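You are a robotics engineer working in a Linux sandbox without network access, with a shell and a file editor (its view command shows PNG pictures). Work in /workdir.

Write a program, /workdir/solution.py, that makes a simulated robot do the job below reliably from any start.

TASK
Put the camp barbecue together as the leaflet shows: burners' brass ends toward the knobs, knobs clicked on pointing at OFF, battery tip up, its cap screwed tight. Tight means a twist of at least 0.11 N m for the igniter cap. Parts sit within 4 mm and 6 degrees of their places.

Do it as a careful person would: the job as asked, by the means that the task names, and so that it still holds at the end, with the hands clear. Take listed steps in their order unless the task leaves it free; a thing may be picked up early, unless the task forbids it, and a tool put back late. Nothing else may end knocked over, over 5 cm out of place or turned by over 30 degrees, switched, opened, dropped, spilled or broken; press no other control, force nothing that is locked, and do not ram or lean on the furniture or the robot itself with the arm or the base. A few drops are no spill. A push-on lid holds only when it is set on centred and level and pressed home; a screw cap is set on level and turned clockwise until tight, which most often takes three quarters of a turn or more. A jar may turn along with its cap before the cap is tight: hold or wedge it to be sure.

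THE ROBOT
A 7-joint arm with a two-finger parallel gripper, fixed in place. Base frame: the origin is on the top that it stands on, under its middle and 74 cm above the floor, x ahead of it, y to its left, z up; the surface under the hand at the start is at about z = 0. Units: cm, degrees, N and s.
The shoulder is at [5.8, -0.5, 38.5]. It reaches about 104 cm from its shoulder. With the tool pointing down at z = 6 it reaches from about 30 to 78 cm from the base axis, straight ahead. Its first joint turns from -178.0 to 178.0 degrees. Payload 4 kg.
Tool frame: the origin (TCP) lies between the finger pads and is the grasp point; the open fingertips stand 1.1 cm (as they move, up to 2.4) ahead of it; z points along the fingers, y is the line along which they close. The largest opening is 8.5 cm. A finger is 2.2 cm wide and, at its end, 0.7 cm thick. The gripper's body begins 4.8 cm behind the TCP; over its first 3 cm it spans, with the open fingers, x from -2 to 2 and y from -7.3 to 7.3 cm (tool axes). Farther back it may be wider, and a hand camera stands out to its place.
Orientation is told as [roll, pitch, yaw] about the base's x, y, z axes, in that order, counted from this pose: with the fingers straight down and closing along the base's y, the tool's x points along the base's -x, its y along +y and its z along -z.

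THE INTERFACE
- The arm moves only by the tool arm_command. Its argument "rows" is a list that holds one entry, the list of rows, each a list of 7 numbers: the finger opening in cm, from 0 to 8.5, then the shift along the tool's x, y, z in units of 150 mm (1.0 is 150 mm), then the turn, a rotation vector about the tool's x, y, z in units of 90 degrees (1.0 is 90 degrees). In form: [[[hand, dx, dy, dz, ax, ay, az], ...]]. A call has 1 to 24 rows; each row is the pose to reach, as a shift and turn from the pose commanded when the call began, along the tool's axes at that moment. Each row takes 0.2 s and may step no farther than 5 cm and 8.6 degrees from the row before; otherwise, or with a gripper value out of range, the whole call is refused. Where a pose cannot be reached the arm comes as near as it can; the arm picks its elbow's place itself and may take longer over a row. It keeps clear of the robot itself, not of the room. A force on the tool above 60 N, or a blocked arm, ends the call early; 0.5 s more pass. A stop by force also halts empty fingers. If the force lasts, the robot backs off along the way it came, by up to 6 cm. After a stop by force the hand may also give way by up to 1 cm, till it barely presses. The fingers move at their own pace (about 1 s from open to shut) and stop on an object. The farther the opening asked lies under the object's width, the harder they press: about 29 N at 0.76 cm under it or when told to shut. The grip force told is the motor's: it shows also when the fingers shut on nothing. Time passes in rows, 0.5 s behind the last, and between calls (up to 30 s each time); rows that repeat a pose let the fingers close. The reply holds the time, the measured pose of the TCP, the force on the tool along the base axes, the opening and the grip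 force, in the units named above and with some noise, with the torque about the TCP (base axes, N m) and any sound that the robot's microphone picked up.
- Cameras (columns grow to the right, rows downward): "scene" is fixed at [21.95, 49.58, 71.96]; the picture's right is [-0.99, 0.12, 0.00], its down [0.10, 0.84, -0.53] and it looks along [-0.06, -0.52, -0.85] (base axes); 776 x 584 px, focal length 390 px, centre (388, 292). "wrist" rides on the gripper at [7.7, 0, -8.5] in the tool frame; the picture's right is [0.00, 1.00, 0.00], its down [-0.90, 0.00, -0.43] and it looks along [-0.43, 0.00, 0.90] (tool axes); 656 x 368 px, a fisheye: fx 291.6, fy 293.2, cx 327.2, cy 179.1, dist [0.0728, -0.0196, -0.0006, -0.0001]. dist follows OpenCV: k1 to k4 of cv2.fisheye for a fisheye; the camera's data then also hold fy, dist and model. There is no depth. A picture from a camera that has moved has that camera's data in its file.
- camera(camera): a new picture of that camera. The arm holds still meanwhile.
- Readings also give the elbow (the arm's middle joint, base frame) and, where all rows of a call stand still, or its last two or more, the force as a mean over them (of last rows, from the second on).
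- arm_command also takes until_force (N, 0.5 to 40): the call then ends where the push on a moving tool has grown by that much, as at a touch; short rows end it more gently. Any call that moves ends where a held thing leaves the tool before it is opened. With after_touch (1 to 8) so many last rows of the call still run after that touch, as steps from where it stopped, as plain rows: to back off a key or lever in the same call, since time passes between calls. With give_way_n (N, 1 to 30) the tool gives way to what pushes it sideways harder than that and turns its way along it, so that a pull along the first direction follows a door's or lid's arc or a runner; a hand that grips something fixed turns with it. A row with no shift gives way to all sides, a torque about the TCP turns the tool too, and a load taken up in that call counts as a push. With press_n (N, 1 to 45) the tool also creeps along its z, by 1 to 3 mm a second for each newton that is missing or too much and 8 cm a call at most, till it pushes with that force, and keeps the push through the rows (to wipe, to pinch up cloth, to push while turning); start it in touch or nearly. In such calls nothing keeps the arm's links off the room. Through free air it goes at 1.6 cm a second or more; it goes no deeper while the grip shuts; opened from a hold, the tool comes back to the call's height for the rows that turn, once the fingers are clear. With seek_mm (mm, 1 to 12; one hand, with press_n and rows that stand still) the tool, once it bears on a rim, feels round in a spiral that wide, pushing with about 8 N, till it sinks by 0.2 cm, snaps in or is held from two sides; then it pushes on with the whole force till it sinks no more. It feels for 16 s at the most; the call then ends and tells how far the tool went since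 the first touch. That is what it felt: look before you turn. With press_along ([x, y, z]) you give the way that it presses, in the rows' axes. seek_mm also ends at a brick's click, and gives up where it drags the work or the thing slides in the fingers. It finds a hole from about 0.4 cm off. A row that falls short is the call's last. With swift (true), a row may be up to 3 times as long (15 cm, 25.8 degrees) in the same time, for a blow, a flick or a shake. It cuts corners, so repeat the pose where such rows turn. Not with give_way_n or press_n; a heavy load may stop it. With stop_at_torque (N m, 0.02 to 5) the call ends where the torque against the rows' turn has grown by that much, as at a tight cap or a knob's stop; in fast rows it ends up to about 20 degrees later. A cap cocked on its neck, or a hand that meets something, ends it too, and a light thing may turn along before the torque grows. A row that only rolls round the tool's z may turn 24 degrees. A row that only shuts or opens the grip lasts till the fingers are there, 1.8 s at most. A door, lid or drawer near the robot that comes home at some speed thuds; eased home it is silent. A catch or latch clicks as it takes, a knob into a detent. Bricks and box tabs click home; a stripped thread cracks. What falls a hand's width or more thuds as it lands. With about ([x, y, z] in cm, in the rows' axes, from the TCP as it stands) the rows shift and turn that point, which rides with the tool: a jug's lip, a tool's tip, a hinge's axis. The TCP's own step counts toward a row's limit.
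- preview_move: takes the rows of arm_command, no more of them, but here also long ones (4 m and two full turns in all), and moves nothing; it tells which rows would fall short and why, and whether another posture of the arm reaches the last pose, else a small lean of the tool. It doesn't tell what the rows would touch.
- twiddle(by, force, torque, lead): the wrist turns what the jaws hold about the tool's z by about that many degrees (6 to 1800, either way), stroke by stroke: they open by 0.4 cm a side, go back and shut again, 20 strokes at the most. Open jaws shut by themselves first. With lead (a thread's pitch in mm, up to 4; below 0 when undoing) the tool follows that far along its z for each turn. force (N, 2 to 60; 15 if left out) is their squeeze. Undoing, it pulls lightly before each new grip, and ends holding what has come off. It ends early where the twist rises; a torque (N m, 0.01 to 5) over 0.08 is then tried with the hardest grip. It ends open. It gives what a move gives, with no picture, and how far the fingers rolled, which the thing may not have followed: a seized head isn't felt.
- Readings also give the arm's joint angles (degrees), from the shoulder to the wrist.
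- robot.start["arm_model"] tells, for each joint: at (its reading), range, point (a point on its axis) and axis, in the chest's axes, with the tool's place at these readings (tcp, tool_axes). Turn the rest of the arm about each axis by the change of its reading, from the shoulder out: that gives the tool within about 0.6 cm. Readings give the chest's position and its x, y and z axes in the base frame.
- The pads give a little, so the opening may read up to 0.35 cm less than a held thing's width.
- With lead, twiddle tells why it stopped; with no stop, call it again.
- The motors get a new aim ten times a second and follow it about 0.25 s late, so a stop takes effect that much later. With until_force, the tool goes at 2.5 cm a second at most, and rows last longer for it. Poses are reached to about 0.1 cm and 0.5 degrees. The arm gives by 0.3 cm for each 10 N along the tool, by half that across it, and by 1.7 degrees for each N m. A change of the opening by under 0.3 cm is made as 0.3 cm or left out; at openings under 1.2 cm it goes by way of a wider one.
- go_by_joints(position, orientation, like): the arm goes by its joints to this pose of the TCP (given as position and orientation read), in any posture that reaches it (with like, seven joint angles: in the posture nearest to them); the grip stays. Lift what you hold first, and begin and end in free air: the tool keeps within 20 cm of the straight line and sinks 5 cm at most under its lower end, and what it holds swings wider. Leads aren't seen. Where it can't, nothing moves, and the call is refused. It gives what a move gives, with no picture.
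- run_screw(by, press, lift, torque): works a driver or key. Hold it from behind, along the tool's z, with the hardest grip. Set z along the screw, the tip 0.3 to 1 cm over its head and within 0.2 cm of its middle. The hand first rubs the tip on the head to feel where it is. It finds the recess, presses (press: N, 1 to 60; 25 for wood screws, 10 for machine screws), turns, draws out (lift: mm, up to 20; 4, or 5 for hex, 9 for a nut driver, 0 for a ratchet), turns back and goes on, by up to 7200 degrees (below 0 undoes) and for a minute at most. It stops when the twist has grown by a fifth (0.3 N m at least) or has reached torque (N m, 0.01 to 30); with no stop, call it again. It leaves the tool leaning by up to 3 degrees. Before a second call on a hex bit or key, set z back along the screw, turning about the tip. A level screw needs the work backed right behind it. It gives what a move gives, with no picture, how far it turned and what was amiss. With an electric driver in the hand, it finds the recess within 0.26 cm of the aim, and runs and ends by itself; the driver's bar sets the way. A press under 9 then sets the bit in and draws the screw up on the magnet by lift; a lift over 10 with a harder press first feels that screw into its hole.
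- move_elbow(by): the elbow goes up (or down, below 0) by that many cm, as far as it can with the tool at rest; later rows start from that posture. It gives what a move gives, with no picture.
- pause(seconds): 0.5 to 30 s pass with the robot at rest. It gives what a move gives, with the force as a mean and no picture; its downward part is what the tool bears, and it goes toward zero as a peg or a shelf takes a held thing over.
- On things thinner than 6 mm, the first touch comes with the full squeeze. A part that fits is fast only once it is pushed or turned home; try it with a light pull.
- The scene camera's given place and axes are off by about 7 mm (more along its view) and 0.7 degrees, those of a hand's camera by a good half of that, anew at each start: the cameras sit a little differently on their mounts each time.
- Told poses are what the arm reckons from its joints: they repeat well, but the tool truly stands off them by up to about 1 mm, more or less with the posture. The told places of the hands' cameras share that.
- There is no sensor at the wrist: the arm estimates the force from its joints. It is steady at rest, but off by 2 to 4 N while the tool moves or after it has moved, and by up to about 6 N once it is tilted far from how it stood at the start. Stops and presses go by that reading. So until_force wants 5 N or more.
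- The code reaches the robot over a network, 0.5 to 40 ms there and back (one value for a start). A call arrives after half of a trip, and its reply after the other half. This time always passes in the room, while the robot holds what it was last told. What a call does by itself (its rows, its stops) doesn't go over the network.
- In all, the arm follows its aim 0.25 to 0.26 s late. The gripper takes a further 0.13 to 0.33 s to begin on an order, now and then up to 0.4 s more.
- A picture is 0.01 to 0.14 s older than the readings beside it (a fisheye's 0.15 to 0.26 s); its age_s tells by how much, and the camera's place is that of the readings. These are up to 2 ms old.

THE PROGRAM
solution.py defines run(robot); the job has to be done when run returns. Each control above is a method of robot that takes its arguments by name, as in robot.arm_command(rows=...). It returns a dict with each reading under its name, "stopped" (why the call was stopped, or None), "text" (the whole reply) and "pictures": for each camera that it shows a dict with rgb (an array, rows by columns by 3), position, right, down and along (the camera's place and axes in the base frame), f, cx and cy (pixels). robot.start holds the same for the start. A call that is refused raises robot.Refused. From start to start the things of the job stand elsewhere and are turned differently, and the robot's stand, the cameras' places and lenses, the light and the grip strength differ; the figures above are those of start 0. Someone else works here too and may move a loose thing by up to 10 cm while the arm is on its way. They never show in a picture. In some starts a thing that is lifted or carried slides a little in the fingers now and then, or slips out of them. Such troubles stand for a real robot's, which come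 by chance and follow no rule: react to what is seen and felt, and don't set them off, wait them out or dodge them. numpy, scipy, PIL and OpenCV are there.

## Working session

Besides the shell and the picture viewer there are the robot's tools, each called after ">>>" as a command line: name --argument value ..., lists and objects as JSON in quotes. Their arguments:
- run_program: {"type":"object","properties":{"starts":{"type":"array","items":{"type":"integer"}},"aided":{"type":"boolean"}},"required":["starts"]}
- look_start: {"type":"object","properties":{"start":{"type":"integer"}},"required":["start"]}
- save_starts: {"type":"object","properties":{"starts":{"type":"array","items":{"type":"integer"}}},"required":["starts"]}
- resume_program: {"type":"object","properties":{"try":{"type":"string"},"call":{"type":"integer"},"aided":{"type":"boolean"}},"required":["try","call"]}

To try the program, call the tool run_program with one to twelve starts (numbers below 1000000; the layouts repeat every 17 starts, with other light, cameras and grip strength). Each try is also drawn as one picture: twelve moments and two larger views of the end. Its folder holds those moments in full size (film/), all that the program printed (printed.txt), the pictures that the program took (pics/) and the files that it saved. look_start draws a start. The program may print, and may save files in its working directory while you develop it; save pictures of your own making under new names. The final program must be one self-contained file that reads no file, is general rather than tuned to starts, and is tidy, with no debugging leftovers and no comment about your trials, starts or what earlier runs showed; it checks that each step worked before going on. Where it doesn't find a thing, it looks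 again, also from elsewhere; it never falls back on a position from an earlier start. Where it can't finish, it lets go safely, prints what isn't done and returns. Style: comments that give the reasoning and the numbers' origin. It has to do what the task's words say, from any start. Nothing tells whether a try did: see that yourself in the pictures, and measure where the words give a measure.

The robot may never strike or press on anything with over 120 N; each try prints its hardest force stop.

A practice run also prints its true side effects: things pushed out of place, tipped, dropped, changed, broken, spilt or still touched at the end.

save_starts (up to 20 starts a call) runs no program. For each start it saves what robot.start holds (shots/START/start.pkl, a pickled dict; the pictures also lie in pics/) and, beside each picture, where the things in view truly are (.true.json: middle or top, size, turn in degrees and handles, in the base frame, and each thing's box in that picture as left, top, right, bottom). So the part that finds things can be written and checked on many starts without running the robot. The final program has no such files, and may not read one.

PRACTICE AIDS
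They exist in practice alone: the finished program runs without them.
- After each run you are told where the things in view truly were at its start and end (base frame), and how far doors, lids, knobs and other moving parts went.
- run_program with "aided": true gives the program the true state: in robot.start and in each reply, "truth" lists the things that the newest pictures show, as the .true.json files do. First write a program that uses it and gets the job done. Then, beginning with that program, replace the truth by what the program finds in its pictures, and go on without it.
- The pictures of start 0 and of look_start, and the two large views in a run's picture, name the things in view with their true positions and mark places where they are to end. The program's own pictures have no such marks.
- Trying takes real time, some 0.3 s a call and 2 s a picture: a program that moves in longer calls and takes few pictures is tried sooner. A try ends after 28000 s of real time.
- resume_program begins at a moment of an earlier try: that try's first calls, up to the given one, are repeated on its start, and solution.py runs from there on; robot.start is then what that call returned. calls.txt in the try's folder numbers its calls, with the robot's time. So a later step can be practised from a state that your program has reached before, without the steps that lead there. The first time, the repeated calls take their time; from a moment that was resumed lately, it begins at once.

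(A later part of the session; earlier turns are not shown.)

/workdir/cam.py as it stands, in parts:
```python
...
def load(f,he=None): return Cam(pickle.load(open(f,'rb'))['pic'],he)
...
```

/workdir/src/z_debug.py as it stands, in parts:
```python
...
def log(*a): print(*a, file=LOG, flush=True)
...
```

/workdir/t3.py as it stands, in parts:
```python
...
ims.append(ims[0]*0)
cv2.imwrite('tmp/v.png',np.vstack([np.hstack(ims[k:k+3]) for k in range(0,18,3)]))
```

```bash
cd /workdir; cat runs/020_start0/log.txt | cut -c1-220
```

```text
     fit measure_barbecue [ 0.37  0.56  0.    0.   -0.54 -0.02  0.06 -0.17 -0.44] 0.6
  measure_barbecue #17 t31 cpu0.8 [ 43.89  -8.96   0.     0.     0.   136.  ] [ 0.   -0.54 -0.02  0.06 -0.17 -0.44]
  survey #35 t52 cpu3.3 flame[ 45.  -15.7  -2.9] flame[ 59.  -10.8 119.7] burne[ 25.5 -16.2  -4.7] flame[ 37.9 -16.8 173.3] knob[-12.8 -24.4  10.1] burne[ 29.9 -17.9  -1.2] grate[-51.5  -6.2 119.5] knob[ -2.9 -23.8 -20.6
  plan #35 t52 cpu0.2 ('burner', array([ 25.9, -28.7,  87.2]), 'w2.2 at[0. 0.] yaw90 tilt0', array([-9. ,  0. ,  4.4,  0. ,  6. ,  0. ]))
     fit recognise [-0.1  -0.54 -0.02] 0.51
  plan #39 t64 cpu0.0 ('burner', array([ 25.8, -28.7,  87.2]), 'w2.2 at[0. 0.] yaw90 tilt0', array([-9. ,  0. ,  4.4,  0. ,  6. ,  0. ]))
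  descend #45 t72 cpu0.0 0.05 [0.2, -0.8, 0.5]
     truth v12 burner tube [-0.06 -0.03  0.07] tilt 0
     fit measure_held [ 0.02  0.01  0.02 -0.11  0.24 -0.04] 0.63
  take #50 t76 cpu0.1 2.19 29.3
     truth v13 burner tube [-0.13 -0.09  0.17] tilt 6
     fit measure_held [ 0.02 -0.   -0.07  0.04  0.02 -0.03] 0.39
     fit track_barbecue [-0.    0.06 -0.02] 0.45
       57 arm_command {'until_force': 6} [50.12, -15.1, 7.16] 2.19  stopped in row 10: the force on the tool changed by as much as was asked; the commanded pose now lies on the row's line, as far along as the tool got 
  descend #57 t89 cpu0.0 0.15 [-0.3, 0.3, 0.8]
     truth v14 burner tube [ 0.05  0.18  0.   -0.  ] tilt 0
     fit check_seat [ 0.07  0.13  0.04 -0.   -0.11 -0.13] 0.61
  install #63 t95 cpu0.8 ===== 1
  plan #63 t95 cpu0.1 ('burner', array([ 29.9, -17.9,  -1.2]), 'w2.2 at[0. 0.] yaw90 tilt0', array([0. , 0. , 4.4, 0. , 0. , 0. ]))
     fit recognise [-0.09 -0.24 -0.08] 0.54
  plan #66 t100 cpu0.1 ('burner', array([ 29.9, -17.9,  -1.2]), 'w2.2 at[0. 0.] yaw90 tilt0', array([0. , 0. , 4.4, 0. , 0. , 0. ]))
  descend #74 t109 cpu0.0 -0.02 [0.2, -0.7, -0.1]
     truth v16 burner tube [-0.23  0.03  0.05] tilt 0
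     fit measure_held [-0.23 -0.01 -0.    0.05  0.43 -0.1 ] 0.36
  take #79 t114 cpu0.1 2.19 28.4
     truth v17 burner tube [-0.15  0.01  0.06] tilt 0
     fit measure_held [ 0.01  0.   -0.03 -0.06  0.15 -0.04] 0.38
     fit track_barbecue [ 0.02  0.02 -0.  ] 0.42
       88 arm_command {'until_force': 6} [44.06, -8.75, 7.11] 2.19  stopped in row 11: the force on the tool changed by as much as was asked; the commanded pose now lies on the row's line, as far along as the tool got 
  descend #88 t127 cpu0.0 0.07 [-0.2, -0.9, 1.1]
     truth v18 burner tube [ 0.03  0.1   0.   -1.  ] tilt 0
     fit check_seat [ 0.1   0.02  0.01  0.1   0.03 -0.64] 0.58
  install #94 t134 cpu0.8 ===== 2
  plan #94 t134 cpu0.0 ('burner', array([ 25.5, -16.2,  -4.7]), 'w2.2 at[0. 0.] yaw90 tilt0', array([ 9. ,  0. ,  4.4,  0. , -6. ,  0. ]))
     fit recognise [-0.24 -0.25 -0.17] 0.6
  plan #97 t138 cpu0.0 ('burner', array([ 25.5, -16.2,  -4.8]), 'w2.2 at[0. 0.] yaw90 tilt0', array([ 9. ,  0. ,  4.4,  0. , -6. ,  0. ]))
  descend #105 t147 cpu0.0 -0.11 [0.4, -1.5, -0.6]
     truth v20 burner tube [-0.1   0.05 -0.12] tilt 0
     fit measure_held [-0.09 -0.   -0.12  0.03  0.2  -0.07] 0.37
  take #110 t152 cpu0.1 2.19 29.2
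     truth v21 burner tube [-0.05  0.06  0.17] tilt 7
     fit measure_held [ 0.   -0.    0.    0.    0.27 -0.04] 0.39
     fit track_barbecue [-0.01  0.03  0.  ] 0.48
       117 arm_command {'until_force': 6} [37.66, -2.84, 7.05] 2.19  stopped in row 10: the force on the tool changed by as much as was asked; the commanded pose now lies on the row's line, as far along as the tool got 
  descend #117 t163 cpu0.0 0.11 [1.4, -1.1, 0.0]
     truth v22 burner tube [-0.05  0.08  0.   -0.  ] tilt 0
     fit check_seat [-0.03  0.02  0.01 -0.01 -0.09 -0.44] 0.49
  install #123 t169 cpu0.5 ===== 3
  plan #123 t169 cpu0.1 ('flame guard', array([ 37.9, -16.8, 173.3]), 'w4.4 at[0. 0.] yaw90 tilt0', array([ -9. ,   0. ,   6.6,   0. ,   0. , 180. ]))
     fit recognise [-0.28 -0.32  0.42] 0.74
     fit recognise [-0.05  0.21  1.19] 0.65
  plan #128 t180 cpu0.0 ('flame guard', array([ 37.8, -16.8,  -6.8]), 'w4.4 at[0. 0.] yaw90 tilt0', array([-9. ,  0. ,  6.6,  0. ,  0. ,  0. ]))
  descend #138 t198 cpu0.0 -0.17 [0.5, -0.8, 0.7]
     truth v24 flame guard [ 0.16  0.05 -0.09] tilt 0
     fit measure_held [ 0.16  0.   -0.11 -0.01  0.24 -0.07] 0.67
  take #143 t203 cpu0.2 4.4 28.6
     truth v25 flame guard [-0.02  0.05  0.02] tilt 1
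     fit measure_held [ 0.    0.   -0.03 -0.04  0.16  0.01] 0.35
     fit track_barbecue [ 0.02  0.05 -0.01] 0.44
       153 arm_command {'until_force': 6} [50.28, -15.28, 8.83] 4.4  stopped in row 11: the force on the tool changed by as much as was asked; the commanded pose now lies on the row's line, as far along as the tool got 
  descend #153 t219 cpu0.0 0.0 [1.0, -0.4, 0.0]
     truth v26 flame guard [ 0.05  0.18  0.   -0.  ] tilt 0
     fit check_seat [ 0.1   0.05  0.01 -0.09  0.02  0.25] 0.13
  install #159 t225 cpu0.8 ===== 4
  plan #159 t225 cpu0.0 ('flame guard', array([ 45. , -15.7,  -2.9]), 'w4.4 at[0. 0.] yaw90 tilt0', array([0. , 0. , 6.6, 0. , 0. , 0. ]))
     fit recognise [ 0.   -0.23  0.1 ] 0.75
  plan #162 t230 cpu0.0 ('flame guard', array([ 45. , -15.7,  -2.8]), 'w4.4 at[0. 0.] yaw90 tilt0', array([0. , 0. , 6.6, 0. , 0. , 0. ]))
  descend #170 t240 cpu0.0 0.13 [1.3, -0.3, -0.1]
     truth v28 flame guard [ 0.09 -0.01  0.2 ] tilt 0
     fit measure_held [ 0.1   0.    0.13 -0.05 -0.11 -0.4 ] 0.68
  take #175 t245 cpu0.1 4.4 28.4
     truth v29 flame guard [-0.08  0.06  0.04] tilt 0
     fit measure_held [ 0.01  0.   -0.03 -0.03  0.17 -0.02] 0.32
     fit track_barbecue [0.07 0.03 0.  ] 0.36
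       185 arm_command {'until_force': 6} [43.71, -9.04, 9.09] 4.4  stopped in row 11: the force on the tool changed by as much as was asked; the commanded pose now lies on the row's line, as far along as the tool got 
  descend #185 t260 cpu0.0 0.02 [-0.2, -1.9, 0.9]
     truth v30 flame guard [ 0.11  0.16  0.   -0.  ] tilt 0
     fit check_seat [ 0.09  0.06  0.01 -0.09 -0.08  0.16] 0.12
  install #191 t266 cpu0.7 ===== 5
  plan #191 t266 cpu0.0 ('flame guard', array([ 59. , -10.8, 119.7]), 'w4.4 at[0. 0.] yaw90 tilt0', array([  9. ,   0. ,   6.6,   0. ,   0. , 180. ]))
     fit recognise [ 0.14 -0.21 -0.09] 0.74
  plan #195 t273 cpu0.0 ('flame guard', array([ 59. , -10.8, 119.7]), 'w4.4 at[0. 0.] yaw90 tilt0', array([  9. ,   0. ,   6.6,   0. ,   0. , 180. ]))
  descend #203 t282 cpu0.0 0.09 [-0.3, -1.0, -0.7]
     truth v32 flame guard [-0.   -0.02  0.08] tilt 0
     fit measure_held [ 0.06  0.    0.11 -0.08 -0.11 -0.21] 0.73
  take #208 t287 cpu0.1 4.4 28.4
     truth v33 flame guard [ 0.04 -0.03  0.02] tilt 0
     fit measure_held [ 0.16 -0.   -0.03 -0.03 -0.03 -0.  ] 0.4
     fit track_barbecue [0.03 0.01 0.01] 0.57
       219 arm_command {'until_force': 6} [37.53, -2.42, 10.31] 4.4  stopped in row 4: the force on the tool changed by as much as was asked; the commanded pose now lies on the row's line, as far along as the tool got 
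       220 arm_command {'until_force': 6} [37.54, -2.49, 10.31] 4.4  stopped in row 3: the force on the tool changed by as much as was asked; the commanded pose now lies on the row's line, as far along as the tool got 
       221 arm_command {'until_force': 6} [37.56, -2.46, 10.3] 4.4  stopped in row 3: the force on the tool changed by as much as was asked; the commanded pose now lies on the row's line, as far along as the tool got 
  descend #221 t313 cpu0.0 1.25 [1.4, -0.7, -0.9]
       222 arm_command {'press_n': 10, 'seek_mm': 4} [37.42, -2.63, 8.96] 4.4  stopped in row 6: it sank and bears again, or is held from two sides; the commanded pose is now the measured one 
       223 arm_command {'until_force': 6} [37.41, -2.62, 8.95] 4.4  stopped in row 3: the force on the tool changed by as much as was asked; the commanded pose now lies on the row's line, as far along as the tool got 
  descend #223 t319 cpu0.0 -0.1 [0.3, -0.2, -2.0]
     truth v34 flame guard [  0.02   0.29   0.   179.  ] tilt 0
     fit check_seat [ 0.04  0.18  0.01  0.02  0.04 -0.51] 0.12
  install #229 t325 cpu0.8 ===== 6
  plan #229 t325 cpu0.1 ('griddle', array([-24. , -16.5, 179.1]), 'w0.3 at[4.2 0. ] yaw90 tilt0', array([ -9. ,   0. ,   9.2,   0. ,   0. , 180. ]))
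     fit recognise [-0.06 -0.45  0.11] 0.53
  plan #233 t332 cpu0.0 ('griddle', array([-23.9, -16.4, 179.2]), 'w0.3 at[4.2 0. ] yaw90 tilt0', array([ -9. ,   0. ,   9.2,   0. ,   0. , 180. ]))
  descend #239 t340 cpu0.0 -0.01 [0.1, -1.0, 0.3]
     truth v36 griddle plate [ 0.06 -0.01  0.17] tilt 1
     fit measure_held [ 0.02  0.    0.12  0.07 -0.3  -0.16] 0.54
  take #244 t345 cpu0.2 0.36 25.8
     truth v37 griddle plate [-0.01 -0.01  0.07] tilt 1
     fit measure_held [-0.02 -0.01 -0.01  0.06  0.1  -0.07] 0.4
     fit track_barbecue [-0.    0.07 -0.01] 0.54
       253 arm_command {'until_force': 6} [53.38, -18.28, 12.83] 0.36  stopped in row 7: the force on the tool changed by as much as was asked; the commanded pose now lies on the row's line, as far along as the tool got 
  descend #253 t357 cpu0.0 0.64 [0.0, -0.5, -5.5]
     truth v38 griddle plate [-0.11  0.11  0.   -0.  ] tilt 0
     fit check_seat [-0.06  0.05 -0.05 -0.03 -0.14  0.1 ] 0.37
  install #259 t363 cpu0.8 ===== 7
  plan #259 t363 cpu0.1 ('grate', array([-34.7,  -8.3, 173.1]), 'w4.64 at[-0.  -0.2] yaw90 tilt8', array([  0. ,   0. ,   9.2,   0. ,   0. , 180. ]))
     fit recognise [ 0.07  0.14 -0.04] 0.75
  plan #262 t367 cpu0.0 ('grate', array([-34.8,  -8.2, 173.1]), 'w4.64 at[-0.  -0.2] yaw90 tilt8', array([  0. ,   0. ,   9.2,   0. ,   0. , 180. ]))
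  descend #268 t375 cpu0.0 0.0 [1.9, -1.8, 0.8]
     truth v40 grill grate [ 0.15 -0.06  0.11] tilt 1
     fit measure_held [0.04 0.01 0.01 0.04 0.38 0.02] 0.65
  take #273 t380 cpu0.2 4.64 28.3
     truth v41 grill grate [ 0.02 -0.06 -0.03] tilt 0
     fit measure_held [ 0.37 -0.   -0.11 -0.   -0.76 -0.09] 0.32
     fit track_barbecue [-0.03  0.04  0.01] 0.39
       280 arm_command {'until_force': 6} [44.02, -8.86, 12.22] 4.64  stopped in row 7: the force on the tool changed by as much as was asked; the commanded pose now lies on the row's line, as far along as the tool got 
       281 arm_command {'until_force': 6} [44.06, -8.87, 12.22] 4.64  stopped in row 3: the force on the tool changed by as much as was asked; the commanded pose now lies on the row's line, as far along as the tool got 
       282 arm_command {'until_force': 6} [44.06, -8.86, 12.24] 4.64  stopped in row 3: the force on the tool changed by as much as was asked; the commanded pose now lies on the row's line, as far along as the tool got 
  descend #282 t393 cpu0.0 0.65 [0.3, -1.1, -4.6]
       283 arm_command {'press_n': 10, 'seek_mm': 4} [44.63, -8.47, 11.97] 4.67  stopped in row 6: it sank and bears again, or is held from two sides; the commanded pose is now the measured one 
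       284 arm_command {'until_force': 6} [44.64, -8.51, 11.97] 4.64  stopped in row 2: the force on the tool changed by as much as was asked; the commanded pose now lies on the row's line, as far along as the tool got 
  descend #284 t404 cpu0.0 0.38 [1.5, -1.1, -3.7]
     truth v42 grill grate [-0.27 -0.89 -0.5   1.  ] tilt 6
     fit check_seat [-0.18  0.14  0.03 -0.06 -0.1   0.8 ] 0.08
  install #290 t409 cpu1.0 ===== 8
  plan #290 t409 cpu0.0 None
       294 arm_command {'until_force': 6} [79.42, -38.09, 3.8] 1.28  stopped in row 15: the force on the tool changed by as much as was asked; the commanded pose now lies on the row's line, as far along as the tool got 
  drag #298 t430 cpu0.2 [ 60.97 -27.62   6.72]
  survey #318 t458 cpu3.2 knob[-12.8 -24.3   9.3] knob[  3.9 -25.   13.4] grate[-50.4  -5.9 118.8] knob[ -2.9 -23.7 -21. ] ignit[ 13.2 -24.5   0. ] batte[28.5 -2.3  0. ] [-36.4  26.  -12. ]
  install #318 t458 cpu3.4 ===== 8
  plan #318 t458 cpu0.1 None
       321 arm_command {'until_force': 6} [78.67, -37.28, 3.79] 1.33  stopped in row 15: the force on the tool changed by as much as was asked; the commanded pose now lies on the row's line, as far along as the tool got 
  drag #325 t480 cpu0.1 [ 63.67 -24.58   6.71]
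  survey #347 t509 cpu3.0 knob[  3.9 -25.   13.3] knob[ -2.9 -23.8 -18.7] grate[-33.4  -3.1 111.2] knob[-12.8 -24.4  10.1] ignit[ 13.2 -24.5   0. ] batte[28.5 -2.3  0. ] [-36.4  26.  -12. ]
  install #347 t509 cpu3.2 ===== 8
  plan #347 t509 cpu0.0 ('grate', array([-33.4,  -3.1, 111.2]), 'w4.64 at[0. 0.] yaw-90 tilt0', array([  9. ,   0. ,   9.2,   0. ,   0. , 180. ]))
     fit recognise [ 0.08 -0.21 -0.08] 0.77
  plan #350 t516 cpu0.1 ('grate', array([-33.4,  -3.1, 111.1]), 'w4.64 at[0. 0.] yaw-90 tilt0', array([  9. ,   0. ,   9.2,   0. ,   0. , 180. ]))
  descend #358 t526 cpu0.0 0.08 [0.3, -3.6, 2.9]
     truth v56 grill grate [ 0.06  0.07 -0.07] tilt 0
     fit measure_held [ 0.12  0.   -0.08  0.05 -0.23 -0.09] 0.68
  take #363 t532 cpu0.1 4.64 28.5
     truth v57 grill grate [-0.03  0.01  0.04] tilt 0
     fit measure_held [-0.05  0.01  0.02  0.07  0.12 -0.01] 0.35
     fit track_barbecue [-0.01 -0.02  0.  ] 0.3
       372 arm_command {'until_force': 6} [37.33, -2.64, 11.39] 4.64  stopped in row 10: the force on the tool changed by as much as was asked; the commanded pose now lies on the row's line, as far along as the tool got 
  descend #372 t545 cpu0.0 -0.05 [-0.4, -1.2, -5.0]
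     truth v58 grill grate [  0.03  -0.06   0.   180.  ] tilt 0
     fit check_seat [ 0.12 -0.14 -0.01 -0.11  0.16  0.17] 0.2
  install #378 t550 cpu0.8 ===== 9
  plan #378 t550 cpu0.2 ('battery', array([28.5, -2.3,  0. ]), 'w1.36 at[-0.3 -0.2] yaw30 tilt15', array([ 10.3, -13. ,   6.8,   0. ,   0. ,  60. ]))
     fit recognise [0.27 0.26 0.  ] 0.67
  plan #381 t555 cpu0.2 ('battery', array([28.5, -2.3,  0. ]), 'w1.36 at[-0.3 -0.2] yaw30 tilt15', array([ 10.3, -13. ,   6.8,   0. ,   0. ,  60. ]))
  descend #389 t565 cpu0.0 -0.06 [0.1, -0.6, 0.1]
     truth v60 igniter battery [-0.    0.07 -0.05] tilt 0
     fit measure_held [-0.    0.   -0.08 -0.   -0.01  0.  ] 0.68
  take #394 t570 cpu0.1 1.39 28.9
     truth v61 igniter battery [-0.02  0.05  0.07] tilt 1
     fit measure_held [ 0.    0.   -0.03 -0.    0.04  0.  ] 0.61
     fit track_barbecue [-0.01 -0.01 -0.  ] 0.32
       401 arm_command {'until_force': 6} [45.79, 7.84, 13.01] 1.39  stopped in row 6: the force on the tool changed by as much as was asked; the commanded pose now lies on the row's line, as far along as the tool got 
  descend #401 t580 cpu0.0 0.96 [-0.6, -1.3, 0.3]
     truth v62 igniter battery [-0.03  0.09  0.    3.  ] tilt 0
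     fit check_seat [-0.01 -0.01  0.02  0.09 -0.03  0.  ] 0.89
  install #407 t586 cpu1.0 ===== 10
  plan #407 t586 cpu0.0 ('igniter cap', array([ 13.2, -24.5,   0. ]), 'w2.96 at[0. 0.] yaw-0 tilt0', array([ 10.3, -13. ,  10.3,   0. ,   0. ,  90. ]))
     fit recognise [ 0.01 -0.1  -0.  ] 0.79
  plan #411 t593 cpu0.0 ('igniter cap', array([ 13.1, -24.5,   0. ]), 'w2.96 at[0. 0.] yaw-0 tilt0', array([ 10.3, -13. ,  10.3,   0. ,   0. ,  90. ]))
  descend #419 t602 cpu0.0 -0.03 [0.7, -0.7, 0.8]
     truth v64 igniter cap [ 0.05  0.11 -0.05] tilt 0
     fit measure_held [-0.    0.    0.04 -0.    0.01  0.  ] 0.67
  take #424 t608 cpu0.1 2.96 28.4
     truth v65 igniter cap [-0.08  0.03 -0.11] tilt 0
     fit measure_held [ 0.    0.   -0.01 -0.   -0.02  0.  ] 0.49
     fit track_barbecue [-0.   -0.03 -0.  ] 0.33
       430 arm_command {'until_force': 6} [45.56, 7.58, 13.53] 2.96  stopped in row 8: the force on the tool changed by as much as was asked; the commanded pose now lies on the row's line, as far along as the tool got 
  descend #430 t617 cpu0.0 -0.08 [0.9, -0.7, 0.7]
       431 twiddle {'by': 540, 'force': 20, 'torque': 0.2, 'lead': 2} [45.58, 7.59, 13.26] 4.44   540.0
       432 twiddle {'by': 540, 'force': 20, 'torque': 0.2, 'lead': 2} [45.53, 7.59, 12.98] 4.44  the twist at the wrist rose to the torque asked for 505.0
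     truth v66 igniter cap [-0.1   0.03 -0.6  20.  ] tilt 0
     fit check_seat [-0.29  0.13 -0.11 -0.13 -0.14 -0.03] 0.69
  install #438 t714 cpu0.7 ===== 11
  plan #438 t714 cpu0.1 ('knob', array([ -2.9, -23.8, -18.7]), 'w1.2 at[0. 0.] yaw90 tilt0', array([-10.5, -13. ,   9.8,   0. ,   0. ,   0. ]))
     fit recognise [ 0.14 -0.07  9.19] 0.5
  plan #441 t719 cpu0.0 ('knob', array([ -2.9, -23.8, -23.3]), 'w1.2 at[0. 0.] yaw90 tilt0', array([-10.5, -13. ,   9.8,   0. ,   0. ,   0. ]))
  descend #449 t729 cpu0.0 0.03 [0.1, -1.3, 1.3]
     truth v68 gas knob [-0.08  0.08  0.03] tilt 0
     fit measure_held [ 0.    0.    0.04 -0.   -0.    0.  ] 0.36
  take #454 t733 cpu0.1 1.21 28.8
     truth v69 gas knob [-0.14 -0.    0.  ] tilt 0
     fit measure_held [-0.   -0.    0.01  0.   -0.    0.  ] 0.25
     fit track_barbecue [-0.05  0.01 -0.  ] 0.36
       460 arm_command {'until_force': 6} [60.62, -6.85, 14.56] 1.21  stopped in row 7: the force on the tool changed by as much as was asked; the commanded pose now lies on the row's line, as far along as the tool got 
       461 arm_command {'until_force': 6} [60.64, -6.85, 14.57] 1.21  stopped in row 4: the force on the tool changed by as much as was asked; the commanded pose now lies on the row's line, as far along as the tool got 
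       462 arm_command {'until_force': 6} [60.62, -6.85, 14.55] 1.21  stopped in row 3: the force on the tool changed by as much as was asked; the commanded pose now lies on the row's line, as far along as the tool got 
  descend #462 t743 cpu0.0 1.01 [-0.4, -0.6, 0.3]
       463 arm_command {'press_n': 10, 'seek_mm': 4} [60.5, -6.94, 13.67] 1.21  stopped in row 6: it sank and bears again, or is held from two sides; the commanded pose is now the measured one 
       464 arm_command {'until_force': 6} [60.51, -6.94, 13.67] 1.21  stopped in row 3: the force on the tool changed by as much as was asked; the commanded pose now lies on the row's line, as far along as the tool got 
  descend #464 t749 cpu0.0 0.13 [0.2, -0.4, 0.7]
       465 arm_command {'press_n': 22} [60.52, -6.89, 13.55] 1.21 snap  
     truth v70 gas knob [-0.09  0.11  0.   -0.  ] tilt 0
     fit check_seat [-0.    0.02  0.03  0.29 -0.05  0.01] 0.59
  install #471 t757 cpu0.7 ===== 12
  plan #471 t757 cpu0.0 ('knob', array([  3.9, -25. ,  13.3]), 'w1.2 at[0. 0.] yaw90 tilt0', array([ -4. , -13. ,   9.8,   0. ,   0. ,   0. ]))
     fit recognise [ 0.17 -0.23 11.95] 0.59
  plan #474 t761 cpu0.0 ('knob', array([  3.8, -25. ,  11.5]), 'w1.2 at[0. 0.] yaw90 tilt0', array([ -4. , -13. ,   9.8,   0. ,   0. ,   0. ]))
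       481 arm_command {'until_force': 7} [58.56, 11.74, 3.61] 2.6  stopped in row 10: the force on the tool changed by as much as was asked; the commanded pose now lies on the row's line, as far along as the tool got 
  descend #481 t770 cpu0.0 -0.09 [-0.1, -1.0, 2.6]
     truth v72 gas knob [-0.13  0.01  0.01] tilt 0
     fit measure_held [-0.   -0.   -0.01  0.   -0.02  0.  ] 0.36
  take #486 t774 cpu0.1 1.21 28.7
     truth v73 gas knob [-0.12  0.05 -0.04] tilt 0
     fit measure_held [-0.   -0.   -0.01  0.   -0.01  0.  ] 0.25
     fit track_barbecue [-0.02 -0.01 -0.  ] 0.3
       494 arm_command {'until_force': 6} [55.84, -2.37, 13.6] 1.21  stopped in row 10: the force on the tool changed by as much as was asked; the commanded pose now lies on the row's line, as far along as the tool got 
  descend #494 t784 cpu0.0 0.13 [-1.7, -1.1, -0.2]
       495 arm_command {'press_n': 22} [55.85, -2.36, 13.49] 1.21 snap  
     truth v74 gas knob [-0.01  0.06  0.   -0.  ] tilt 0
     fit check_seat [-0.02  0.05  0.03  0.19 -0.05  0.12] 0.59
  install #501 t792 cpu0.5 ===== 13
  plan #501 t792 cpu0.0 ('knob', array([-12.8, -24.4,  10.1]), 'w1.2 at[0. 0.] yaw90 tilt0', array([  2.5, -13. ,   9.8,   0. ,   0. ,   0. ]))
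     fit recognise [ 0.14 -0.03 12.98] 0.51
  plan #504 t795 cpu0.0 ('knob', array([-12.8, -24.4,   9.3]), 'w1.2 at[0. 0.] yaw90 tilt0', array([  2.5, -13. ,   9.8,   0. ,   0. ,   0. ]))
       511 arm_command {'until_force': 7} [70.05, -0.34, 3.6] 2.57  stopped in row 10: the force on the tool changed by as much as was asked; the commanded pose now lies on the row's line, as far along as the tool got 
  descend #511 t805 cpu0.0 -0.1 [-1.0, -0.9, 1.0]
     truth v76 gas knob [-0.04  0.01 -0.02] tilt 0
     fit measure_held [ 0.   -0.    0.19  0.    0.07  0.  ] 0.32
  take #516 t809 cpu0.1 1.21 28.8
     truth v77 gas knob [ 0.03  0.07 -0.19] tilt 0
     fit measure_held [ 0.    0.    0.03 -0.    0.03  0.  ] 0.24
     fit track_barbecue [-0.05 -0.04 -0.01] 0.2
       524 arm_command {'until_force': 6} [51.17, 2.08, 14.44] 1.21  stopped in row 8: the force on the tool changed by as much as was asked; the commanded pose now lies on the row's line, as far along as the tool got 
       525 arm_command {'until_force': 6} [51.17, 2.1, 13.59] 1.21  stopped in row 7: the force on the tool changed by as much as was asked; the commanded pose now lies on the row's line, as far along as the tool got 
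  descend #525 t821 cpu0.0 -0.13 [-1.3, -0.5, 0.6]
       526 arm_command {'press_n': 22} [51.11, 2.1, 13.47] 1.21 snap  
     truth v78 gas knob [-0.01  0.09  0.   -0.  ] tilt 0
     fit check_seat [-0.04 -0.02  0.01  0.34 -0.15  0.22] 0.6
  install #532 t829 cpu0.7 ===== 14
  withdraw #534 t831 cpu0.0
```

View /workdir/runs/020_start0/film.png

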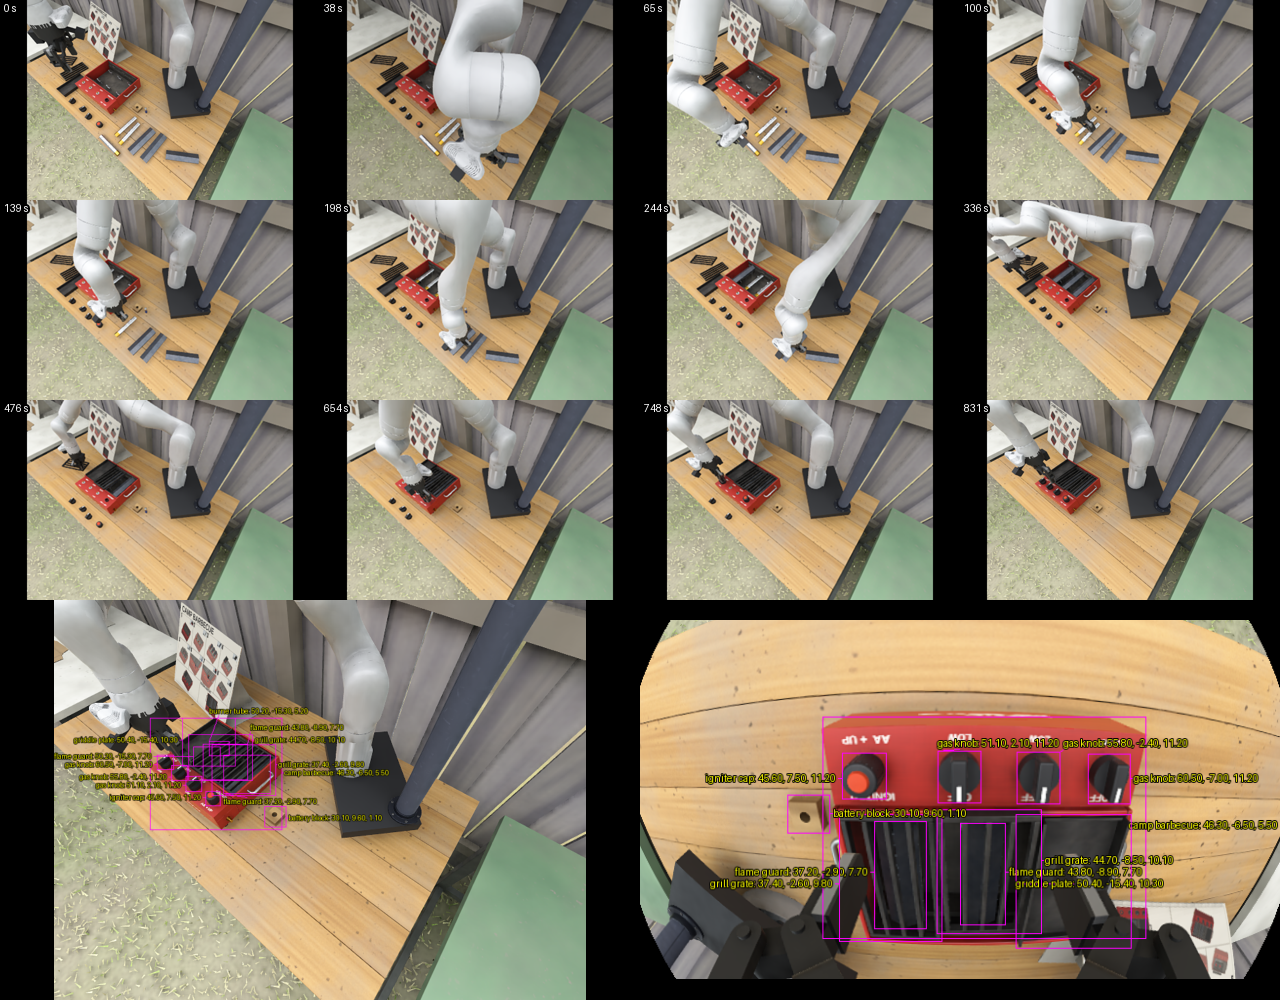

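```bash
cd /workdir && cat > lg.sh <<'E'
# compact view of a log
sed -e 's/stopped in row [0-9]*: the force on the tool changed.*/touch/' -e 's/stopped in row [0-9]*: //' -e 's/; the commanded pose.*//' -e 's/arm_command //' -e 's/array(//g' -e 's/  */ /g' -e 's/cpu[0-9.]* //' -e "s/'until_force'/uf/" $1/log.txt | cut -c1-${2:-170}
E
sh lg.sh runs/020_start6 | grep -v -e 'fit recog' -e '^ plan' | sed -n '1,200p'
```

```text
 fit measure_barbecue [-0.29 0.76 -1.26 0.36 0.03 0.28 -0.26 0.18 0.05] 0.57
 measure_barbecue #16 t24 [ 42.94 -2.16 0. 0. 0. 132.74] [ 0.36 0.03 0.28 -0.26 0.18 0.05]
 survey #34 t46 flame[ 59.6 -20.2 96.5] flame[ 46.5 -13.6 176.3] knob[ 4. -24.8 -3.3] flame[ 38.6 -15.4 4.5] burne[ 21.6 -17.9 1.6] burne[ 26.6 -18.1 2. ] gridd[-23. -17.
 descend #44 t66 -0.02 [0.1, -1.5, 2.9]
 truth v12 burner tube [-0.06 -0.04 -0.03] tilt 0
 fit measure_held [-0.05 -0. -0.04 0.01 -0.03 -0.02] 0.43
 take #49 t71 2.2 29.8
 truth v13 burner tube [ 0.03 -0.15 0.13] tilt 6
 fit measure_held [ 0.02 0.01 -0.09 -0.1 -0.16 0. ] 0.4
 fit track_barbecue [ 0.02 0.04 -0.01] 0.37
 56 {uf: 6} [48.86, -8.56, 7.11] 2.2 touch
 descend #56 t83 0.18 [-1.3, -0.7, 3.1]
 truth v14 burner tube [ 0.01 0.05 0. -0.74] tilt 0
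 fit check_seat [ 0.06 0.06 0.05 -0.12 -0.29 -0.14] 0.6
 install #62 t90 ===== 1
 descend #73 t104 0.11 [0.5, 0.0, 0.5]
 truth v16 burner tube [ 0.18 -0.06 0.07] tilt 0
 fit measure_held [ 0.15 0. 0.07 -0.04 0.08 0.09] 0.42
 take #78 t108 2.2 30.1
 truth v17 burner tube [ 0.03 -0.01 -0.01] tilt 0
 fit measure_held [ 0.01 -0. -0.03 -0. 0.03 -0. ] 0.43
 fit track_barbecue [0.05 0.15 0.01] 0.31
 85 {uf: 6} [42.62, -2.39, 7.18] 2.2 touch
 descend #85 t120 0.06 [1.2, -1.7, 1.9]
 truth v18 burner tube [-0.01 0.2 0. 0.26] tilt 0
 fit check_seat [ 0.08 0.21 0.05 -0.18 -0.13 0.15] 0.57
 install #91 t127 ===== 2
 descend #102 t140 0.05 [1.4, 0.1, 1.8]
 truth v20 burner tube [0.02 0.04 0.04] tilt 0
 fit measure_held [ 0.01 0. 0.02 -0.03 0.32 0. ] 0.43
 take #107 t145 2.2 29.4
 truth v21 burner tube [-0.01 0.04 0.12] tilt 6
 fit measure_held [ 0.01 -0. -0.05 -0. 0.21 0. ] 0.45
 fit track_barbecue [-0.01 -0.01 0.01] 0.38
 114 {uf: 6} [37.03, 4.24, 7.18] 2.2 touch
 descend #114 t156 0.16 [1.6, 0.2, 3.1]
 truth v22 burner tube [-0.08 -0.02 0. 0.26] tilt 0
 fit check_seat [-0.04 0.01 0.06 -0.07 0.07 -0.07] 0.49
 install #120 t162 ===== 3
 descend #131 t176 -0.02 [0.3, -0.8, 1.8]
 truth v24 flame guard [ 0.05 -0.03 0.04] tilt 0
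 fit measure_held [ 0.1 0.01 0. -0.17 0.2 0.01] 0.64
 take #136 t181 4.4 29.8
 truth v25 flame guard [0.04 0.02 0.04] tilt 1
 fit measure_held [ 0.18 0.04 -0.27 -0.47 1.25 0.35] 0.41
 fit track_barbecue [ 0.01 0.01 -0.01] 0.37
 145 {uf: 6} [48.82, -8.86, 8.97] 4.4 touch
 descend #145 t194 0.27 [0.5, -1.0, 2.5]
 truth v26 flame guard [0.08 0.13 0. 0.26] tilt 0
 fit check_seat [ 0.09 0.12 0.02 -0.12 0.08 0.62] 0.13
 install #151 t200 ===== 4
 descend #164 t221 -0.06 [-0.6, -1.5, 2.7]
 truth v28 flame guard [-0.47 0.03 0. ] tilt 0
 fit measure_held [-0.4 0.01 -0.04 -0.14 -0.47 0.09] 0.63
 take #169 t226 4.4 29.6
 truth v29 flame guard [-0.06 -0.06 0.08] tilt 1
 fit measure_held [-0. 0. -0.04 0.06 0.3 -0.02] 0.27
 fit track_barbecue [0.01 0.01 0.01] 0.52
 180 {uf: 6} [42.68, -2.51, 8.91] 4.4 touch
 descend #180 t255 0.02 [-0.4, -0.6, -0.1]
 truth v30 flame guard [-0.07 -0.02 0. 0.26] tilt 0
 fit check_seat [-0.07 0.01 0.03 0.02 -0.01 0.44] 0.14
 install #186 t261 ===== 5
 descend #200 t285 -0.19 [0.2, -1.8, -0.3]
 truth v32 flame guard [ 0.1 -0.02 -0.16] tilt 0
 fit measure_held [ 0.06 0.01 -0.14 -0.17 -0.07 -0.08] 0.66
 take #205 t290 4.4 29.7
 truth v33 flame guard [-0.07 -0.03 0.08] tilt 0
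 fit measure_held [ 0.26 0.02 -0.23 -0.29 1.36 0.26] 0.34
 fit track_barbecue [ 0.06 -0.02 -0.01] 0.43
 215 {uf: 6} [37.13, 4.8, 9.85] 4.4 touch
 216 {uf: 6} [37.14, 4.79, 9.85] 4.4 touch
 217 {uf: 6} [37.16, 4.78, 9.85] 4.4 touch
 descend #217 t315 1.25 [-0.8, -0.6, 0.5]
 218 {'press_n': 10, 'seek_mm': 4} [37.77, 4.78, 9.24] 4.4 it sank and bears again, or is held from two sides
 219 {uf: 6} [37.76, 4.78, 9.25] 4.4 touch
 220 {uf: 6} [37.76, 4.77, 9.25] 4.4 touch
 221 {uf: 6} [37.76, 4.75, 9.25] 4.4 touch
 descend #221 t329 0.65 [-0.5, -0.7, 2.5]
!! SETBACK install 221 the flame guard does not go into its seat [37.76 4.75 9.25] 4.4
 227 {uf: 6} [17.55, 55.15, 2.24] 4.4 touch
 descend #227 t347 0.24 [1.7, -1.5, 1.3]
 withdraw #230 t351 cpu0.2
 fit measure_barbecue [ 0.12 0.32 0.9 -0.05 0.03 -0.01 0.07 0.1 -0.16] 0.57
 measure_barbecue #247 t384 [ 42.95 -2.16 0. 0. 0. 132.9 ] [ 0.31 0.06 0.27 -0.18 0.28 -0.1 ]
 survey #266 t408 flame[ 59.3 -20.2 96.5] knob[ 4. -24.8 -1.8] gridd[-23.1 -17. 2.3] knob[ -7.6 -27.7 -52. ] knob[ -1.4 -22.4 83.6] grate[-52.1 -21.1 102. ] grate[-35. -1
 descend #280 t437 -0.01 [0.7, -0.5, 1.1]
 truth v45 flame guard [-0.02 0.03 -0.04] tilt 0
 fit measure_held [-0.04 0. -0.01 0.14 -0.27 0.01] 0.51
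 take #285 t442 4.4 28.9
 truth v46 flame guard [0.03 0.02 0.04] tilt 0
 fit measure_held [ 0.23 0. -0.08 -0. -0.24 -0.01] 0.41
 fit track_barbecue [ 0.02 -0.01 0.01] 0.38
 295 {uf: 6} [36.67, 4.39, 8.97] 4.4 touch
 descend #295 t458 0.09 [0.0, -1.2, 0.7]
 truth v47 flame guard [0.06 0.11 0. 0.1 ] tilt 0
 fit check_seat [ 0.08 0.13 0.02 -0.12 -0.04 -0.09] 0.11
 install #301 t464 ===== 6
 descend #312 t478 0.09 [0.0, 1.4, 1.7]
 truth v49 griddle plate [ 0.05 -0.03 0.31] tilt 2
 fit measure_held [ 0.05 -0.05 0.4 0.63 -0.28 -0.51] 0.48
 take #317 t482 0.35 26.5
 truth v50 griddle plate [-0.01 0.02 0.05] tilt 2
 fit measure_held [-0.04 0.02 -0.07 -0.22 0.18 0.28] 0.47
 fit track_barbecue [ 0.02 0.04 -0. ] 0.57
 324 {uf: 6} [51.95, -11.93, 12.81] 0.35 touch
 descend #324 t492 0.39 [1.6, -0.1, -2.9]
 truth v51 griddle plate [-0.14 0.01 0. 0.1 ] tilt 0
 fit check_seat [-0.09 0.07 -0.04 -0.13 -0.14 0.31] 0.35
 install #330 t498 ===== 7
 descend #342 t516 0.1 [1.5, 0.8, 2.3]
 truth v53 grill grate [0.02 0.01 0.16] tilt 0
 fit measure_held [ 0.03 -0.01 0.1 -0.24 0.28 -0.07] 0.64
 take #347 t521 4.65 29.2
 truth v54 grill grate [-0.03 0.02 -0.03] tilt 0
 fit measure_held [ 0.06 0. -0.03 -0.01 -0.09 0.02] 0.27
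 fit track_barbecue [-0.01 -0.01 0.02] 0.38
 356 {uf: 6} [42.91, -2.19, 11.74] 4.65 touch
 descend #356 t534 0.03 [0.1, 1.1, -2.5]
 truth v55 grill grate [ 0.01 -0.08 0. -179.9 ] tilt 0
 fit check_seat [-0.04 -0.04 0.03 -0.27 -0.14 0.15] 0.13
 install #362 t540 ===== 8
 drag #369 t560 [ 68.06 -10.79 6.42]
 survey #389 t586 knob[ 3.9 -24.9 -2.6] knob[ -7.6 -27.7 -52.4] knob[ -1.4 -22.3 88.3] grate[-30.5 -15.5 110.9] ignit[ 9.8 -25.9 -0. ] batte[21.5 2.8 -0. ] [-51.3 13.4 10
 install #389 t586 ===== 8
 descend #400 t604 0.19 [-0.2, -0.2, 4.8]
 truth v63 grill grate [ 0.02 -0.03 0.28] tilt 0
 fit measure_held [ 0. -0. 0.21 -0.12 -0.25 -0.24] 0.68
 take #405 t609 4.65 29.6
 truth v64 grill grate [-0.03 -0.01 -0.01] tilt 0
 fit measure_held [ 0.01 -0. 0.01 -0.1 -0.01 -0.03] 0.31
 fit track_barbecue [ 0.01 -0.03 0. ] 0.3
 415 {uf: 6} [36.83, 4.56, 11.7] 4.65 touch
 descend #415 t629 -0.01 [1.5, -0.7, -4.5]
 truth v65 grill grate [ 0.01 -0.03 0. -179.9 ] tilt 0
 fit check_seat [-0.02 -0.1 0.02 0.19 0.09 -0.02] 0.17
 install #421 t635 ===== 9
 descend #433 t658 -0.0 [0.6, 1.0, 1.8]
 truth v67 igniter battery [0.1 0. 0.03] tilt 0
 fit measure_held [-0. 0. -0.04 -0. 0.02 -0. ] 0.72
 take #438 t663 1.4 30.2
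 truth v68 igniter battery [ 0.04 -0.04 0.01] tilt 0
 fit measure_held [-0. -0. -0.02 0. 0. -0. ] 0.59
 fit track_barbecue [-0.02 -0.05 -0. ] 0.37
 447 {uf: 6} [45.81, 14.46, 13.0] 1.4 touch
 descend #447 t674 0.91 [1.9, -1.1, -0.4]
 truth v69 igniter battery [ -0.12 -0.03 0. 160.1 ] tilt 0
 fit check_seat [-0.05 -0. 0.02 0.02 -0.1 -0. ] 0.83
 install #453 t681 ===== 10
 descend #462 t693 0.03 [0.6, -0.8, 1.2]
 truth v71 igniter cap [-0.03 0.05 0.01] tilt 0
 fit measure_held [-0. -0. 0.06 -0. 0. -0. ] 0.64
 take #467 t697 3.0 29.3
 truth v72 igniter cap [ 0.03 0.03 -0.06] tilt 1
 fit measure_held [ 0. -0. -0.01 0. -0. -0. ] 0.47
 fit track_barbecue [-0.02 -0.05 -0.01] 0.38
 473 {uf: 6} [45.55, 14.26, 13.56] 3.0 touch
 descend #473 t707 -0.07 [1.4, -1.3, 2.7]
 474 twiddle {'by': 540, 'force': 20, 'torque': 0.2, 'lead': 2} [45.54, 14.26, 13.25] 4.47 540.0
 475 twiddle {'by': 540, 'force': 20, 'torque': 0.2, 'lead': 2} [45.57, 14.26, 13.03] 4.47 540.0
 476 twiddle {'by': 540, 'force': 20, 'torque': 0.2, 'lead': 2} [45.58, 14.28, 13.06] 4.47 the twist at the wrist rose to the torque asked for 1.0
 truth v73 igniter cap [ -0.05 -0.1 -0.6 -177.9 ] tilt 0
 fit check_seat [-0. 0.2 -0.09 -0.14 -0.02 0.04] 0.6
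 install #482 t811 ===== 11
 descend #493 t831 -0.02 [-0.7, -1.6, 0.2]
 truth v75 gas knob [ 0.1 0.01 -0.04] tilt 0
 fit measure_held [ 0. -0. 0.08 0. 0.02 0. ] 0.31
 take #498 t835 1.2 30.1
 truth v76 gas knob [ 0.05 -0.02 -0.04] tilt 0
 fit measure_held [ 0. -0. 0. 0. -0. 0.] 0.22
 fit track_barbecue [-0.01 0.06 0.01] 0.36
 506 {uf: 6} [59.66, -1.07, 13.62] 1.2 touch
 descend #506 t845 0.04 [-0.1, -0.9, 1.0]
 507 {'press_n': 22} [59.61, -1.05, 13.51] 1.2 snap 
 truth v77 gas knob [-0.05 -0.01 0. 0.1 ] tilt 0
 fit check_seat [-0.01 0.05 0.03 0.17 0.3 -0.04] 0.56
 install #513 t853 ===== 12
 523 {uf: 7} [68.54, 11.17, 3.56] 2.55 touch
 descend #523 t867 -0.14 [0.7, -0.5, 1.4]
 truth v79 gas knob [ 0.07 -0.02 -0.09] tilt 0
 fit measure_held [ 0. -0. 0.03 0. 0.02 0. ] 0.38
 take #528 t872 1.2 29.8
 truth v80 gas knob [ 0.09 -0. -0.08] tilt 0
 fit measure_held [ 0. -0. 0.02 0. 0. 0. ] 0.21
 fit track_barbecue [-0.01 0.01 0. ] 0.29
 536 {uf: 6} [55.21, 3.76, 13.57] 1.2 touch
 descend #536 t882 0.02 [-0.4, -0.8, 1.8]
 537 {'press_n': 22} [55.21, 3.75, 13.44] 1.2 snap 
 truth v81 gas knob [-0.04 -0.06 0. 0.1 ] tilt 0
 fit check_seat [-0. 0.03 0.01 0.09 0.06 0.09] 0.6
 install #543 t891 ===== 13
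 555 {uf: 7} [60.7, 12.1, 2.35] 4.6 touch
 descend #555 t910 -0.37 [-0.5, -1.4, 2.2]
 truth v83 gas knob [ 0.16 0.01 -0.17] tilt 0
 fit measure_held [ 0. -0. -0.06 -0. -0.02 0. ] 0.34
 take #560 t914 3.52 29.6
 truth v84 gas knob [ 0.18 0.02 -0.14] tilt 0
 fit measure_held [ 0. -0. -0.02 -0. -0. 0. ] 0.33
 fit track_barbecue [-0.07 -0.04 -0.01] 0.42
 566 {uf: 6} [50.94, 8.23, 13.33] 3.48 touch
```

```bash
cd /workdir && sed -n '150,166p' runs/020_start6/calls.txt | cut -c1-200; ls -la --time-style=full-iso runs/020_start*/v001* runs/020_start*/log.txt | cut -c30-; du -sh runs; df -h . | tail -1
cat > vp.py <<'E'
import sys,cv2,numpy as np,pickle
# vp.py scale cols gamma files...
scale,cols,g=float(sys.argv[1]),int(sys.argv[2]),float(sys.argv[3])
ims=[]
for f in sys.argv[4:]:
    if f.endswith('pkl'):
        im=pickle.load(open(f,'rb'))['pic']['rgb']; im=im[:,:,::-1] if im.ndim==3 else cv2.imdecode(im,1)
    else: im=cv2.imread(f)
    im=(255*(im/255.)**g).astype(np.uint8)
    im=cv2.resize(im,None,fx=scale,fy=scale,interpolation=cv2.INTER_CUBIC if scale>1 else cv2.INTER_AREA)
    cv2.putText(im,'/'.join(f.split('/')[-2:])[:-4],(4,14),0,.5,(0,255,255),1); ims.append(im)
H=max(i.shape[0] for i in ims);W=max(i.shape[1] for i in ims)
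ims=[cv2.copyMakeBorder(i,0,H-i.shape[0],0,W-i.shape[1],cv2.BORDER_CONSTANT) for i in ims]
while len(ims)%cols: ims.append(ims[0]*0)
cv2.imwrite('tmp/v.png',np.vstack([np.hstack(ims[k:k+cols]) for k in range(0,len(ims),cols)]))
E
python vp.py 1 3 .7 runs/020_start0/v0{33,34,38,41,42,58}*.pkl runs/020_start6/v0{33,47,55}*.pkl
```

```text
150 200.3 s pause
151 200.4 s camera
152 205.0 s arm_command
153 208.7 s arm_command
154 210.8 s move_elbow
155 211.8 s pause
156 211.8 s camera
157 213.2 s arm_command
158 214.8 s arm_command
159 215.5 s arm_command
160 216.5 s pause
161 217.2 s arm_command
162 218.3 s pause
163 220.4 s arm_command
164 221.1 s arm_command
165 223.0 s arm_command
166 224.3 s arm_command
59 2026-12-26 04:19:32.177664834 +0000 runs/020_start0/log.txt
25 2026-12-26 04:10:17.963182179 +0000 runs/020_start0/v001_measure_barbecue.pkl
30 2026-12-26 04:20:23.393485918 +0000 runs/020_start6/log.txt
03 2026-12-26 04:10:15.875575796 +0000 runs/020_start6/v001_measure_barbecue.pkl
500M	runs
/dev/vda        252G  2.0G   80G   3% /
```

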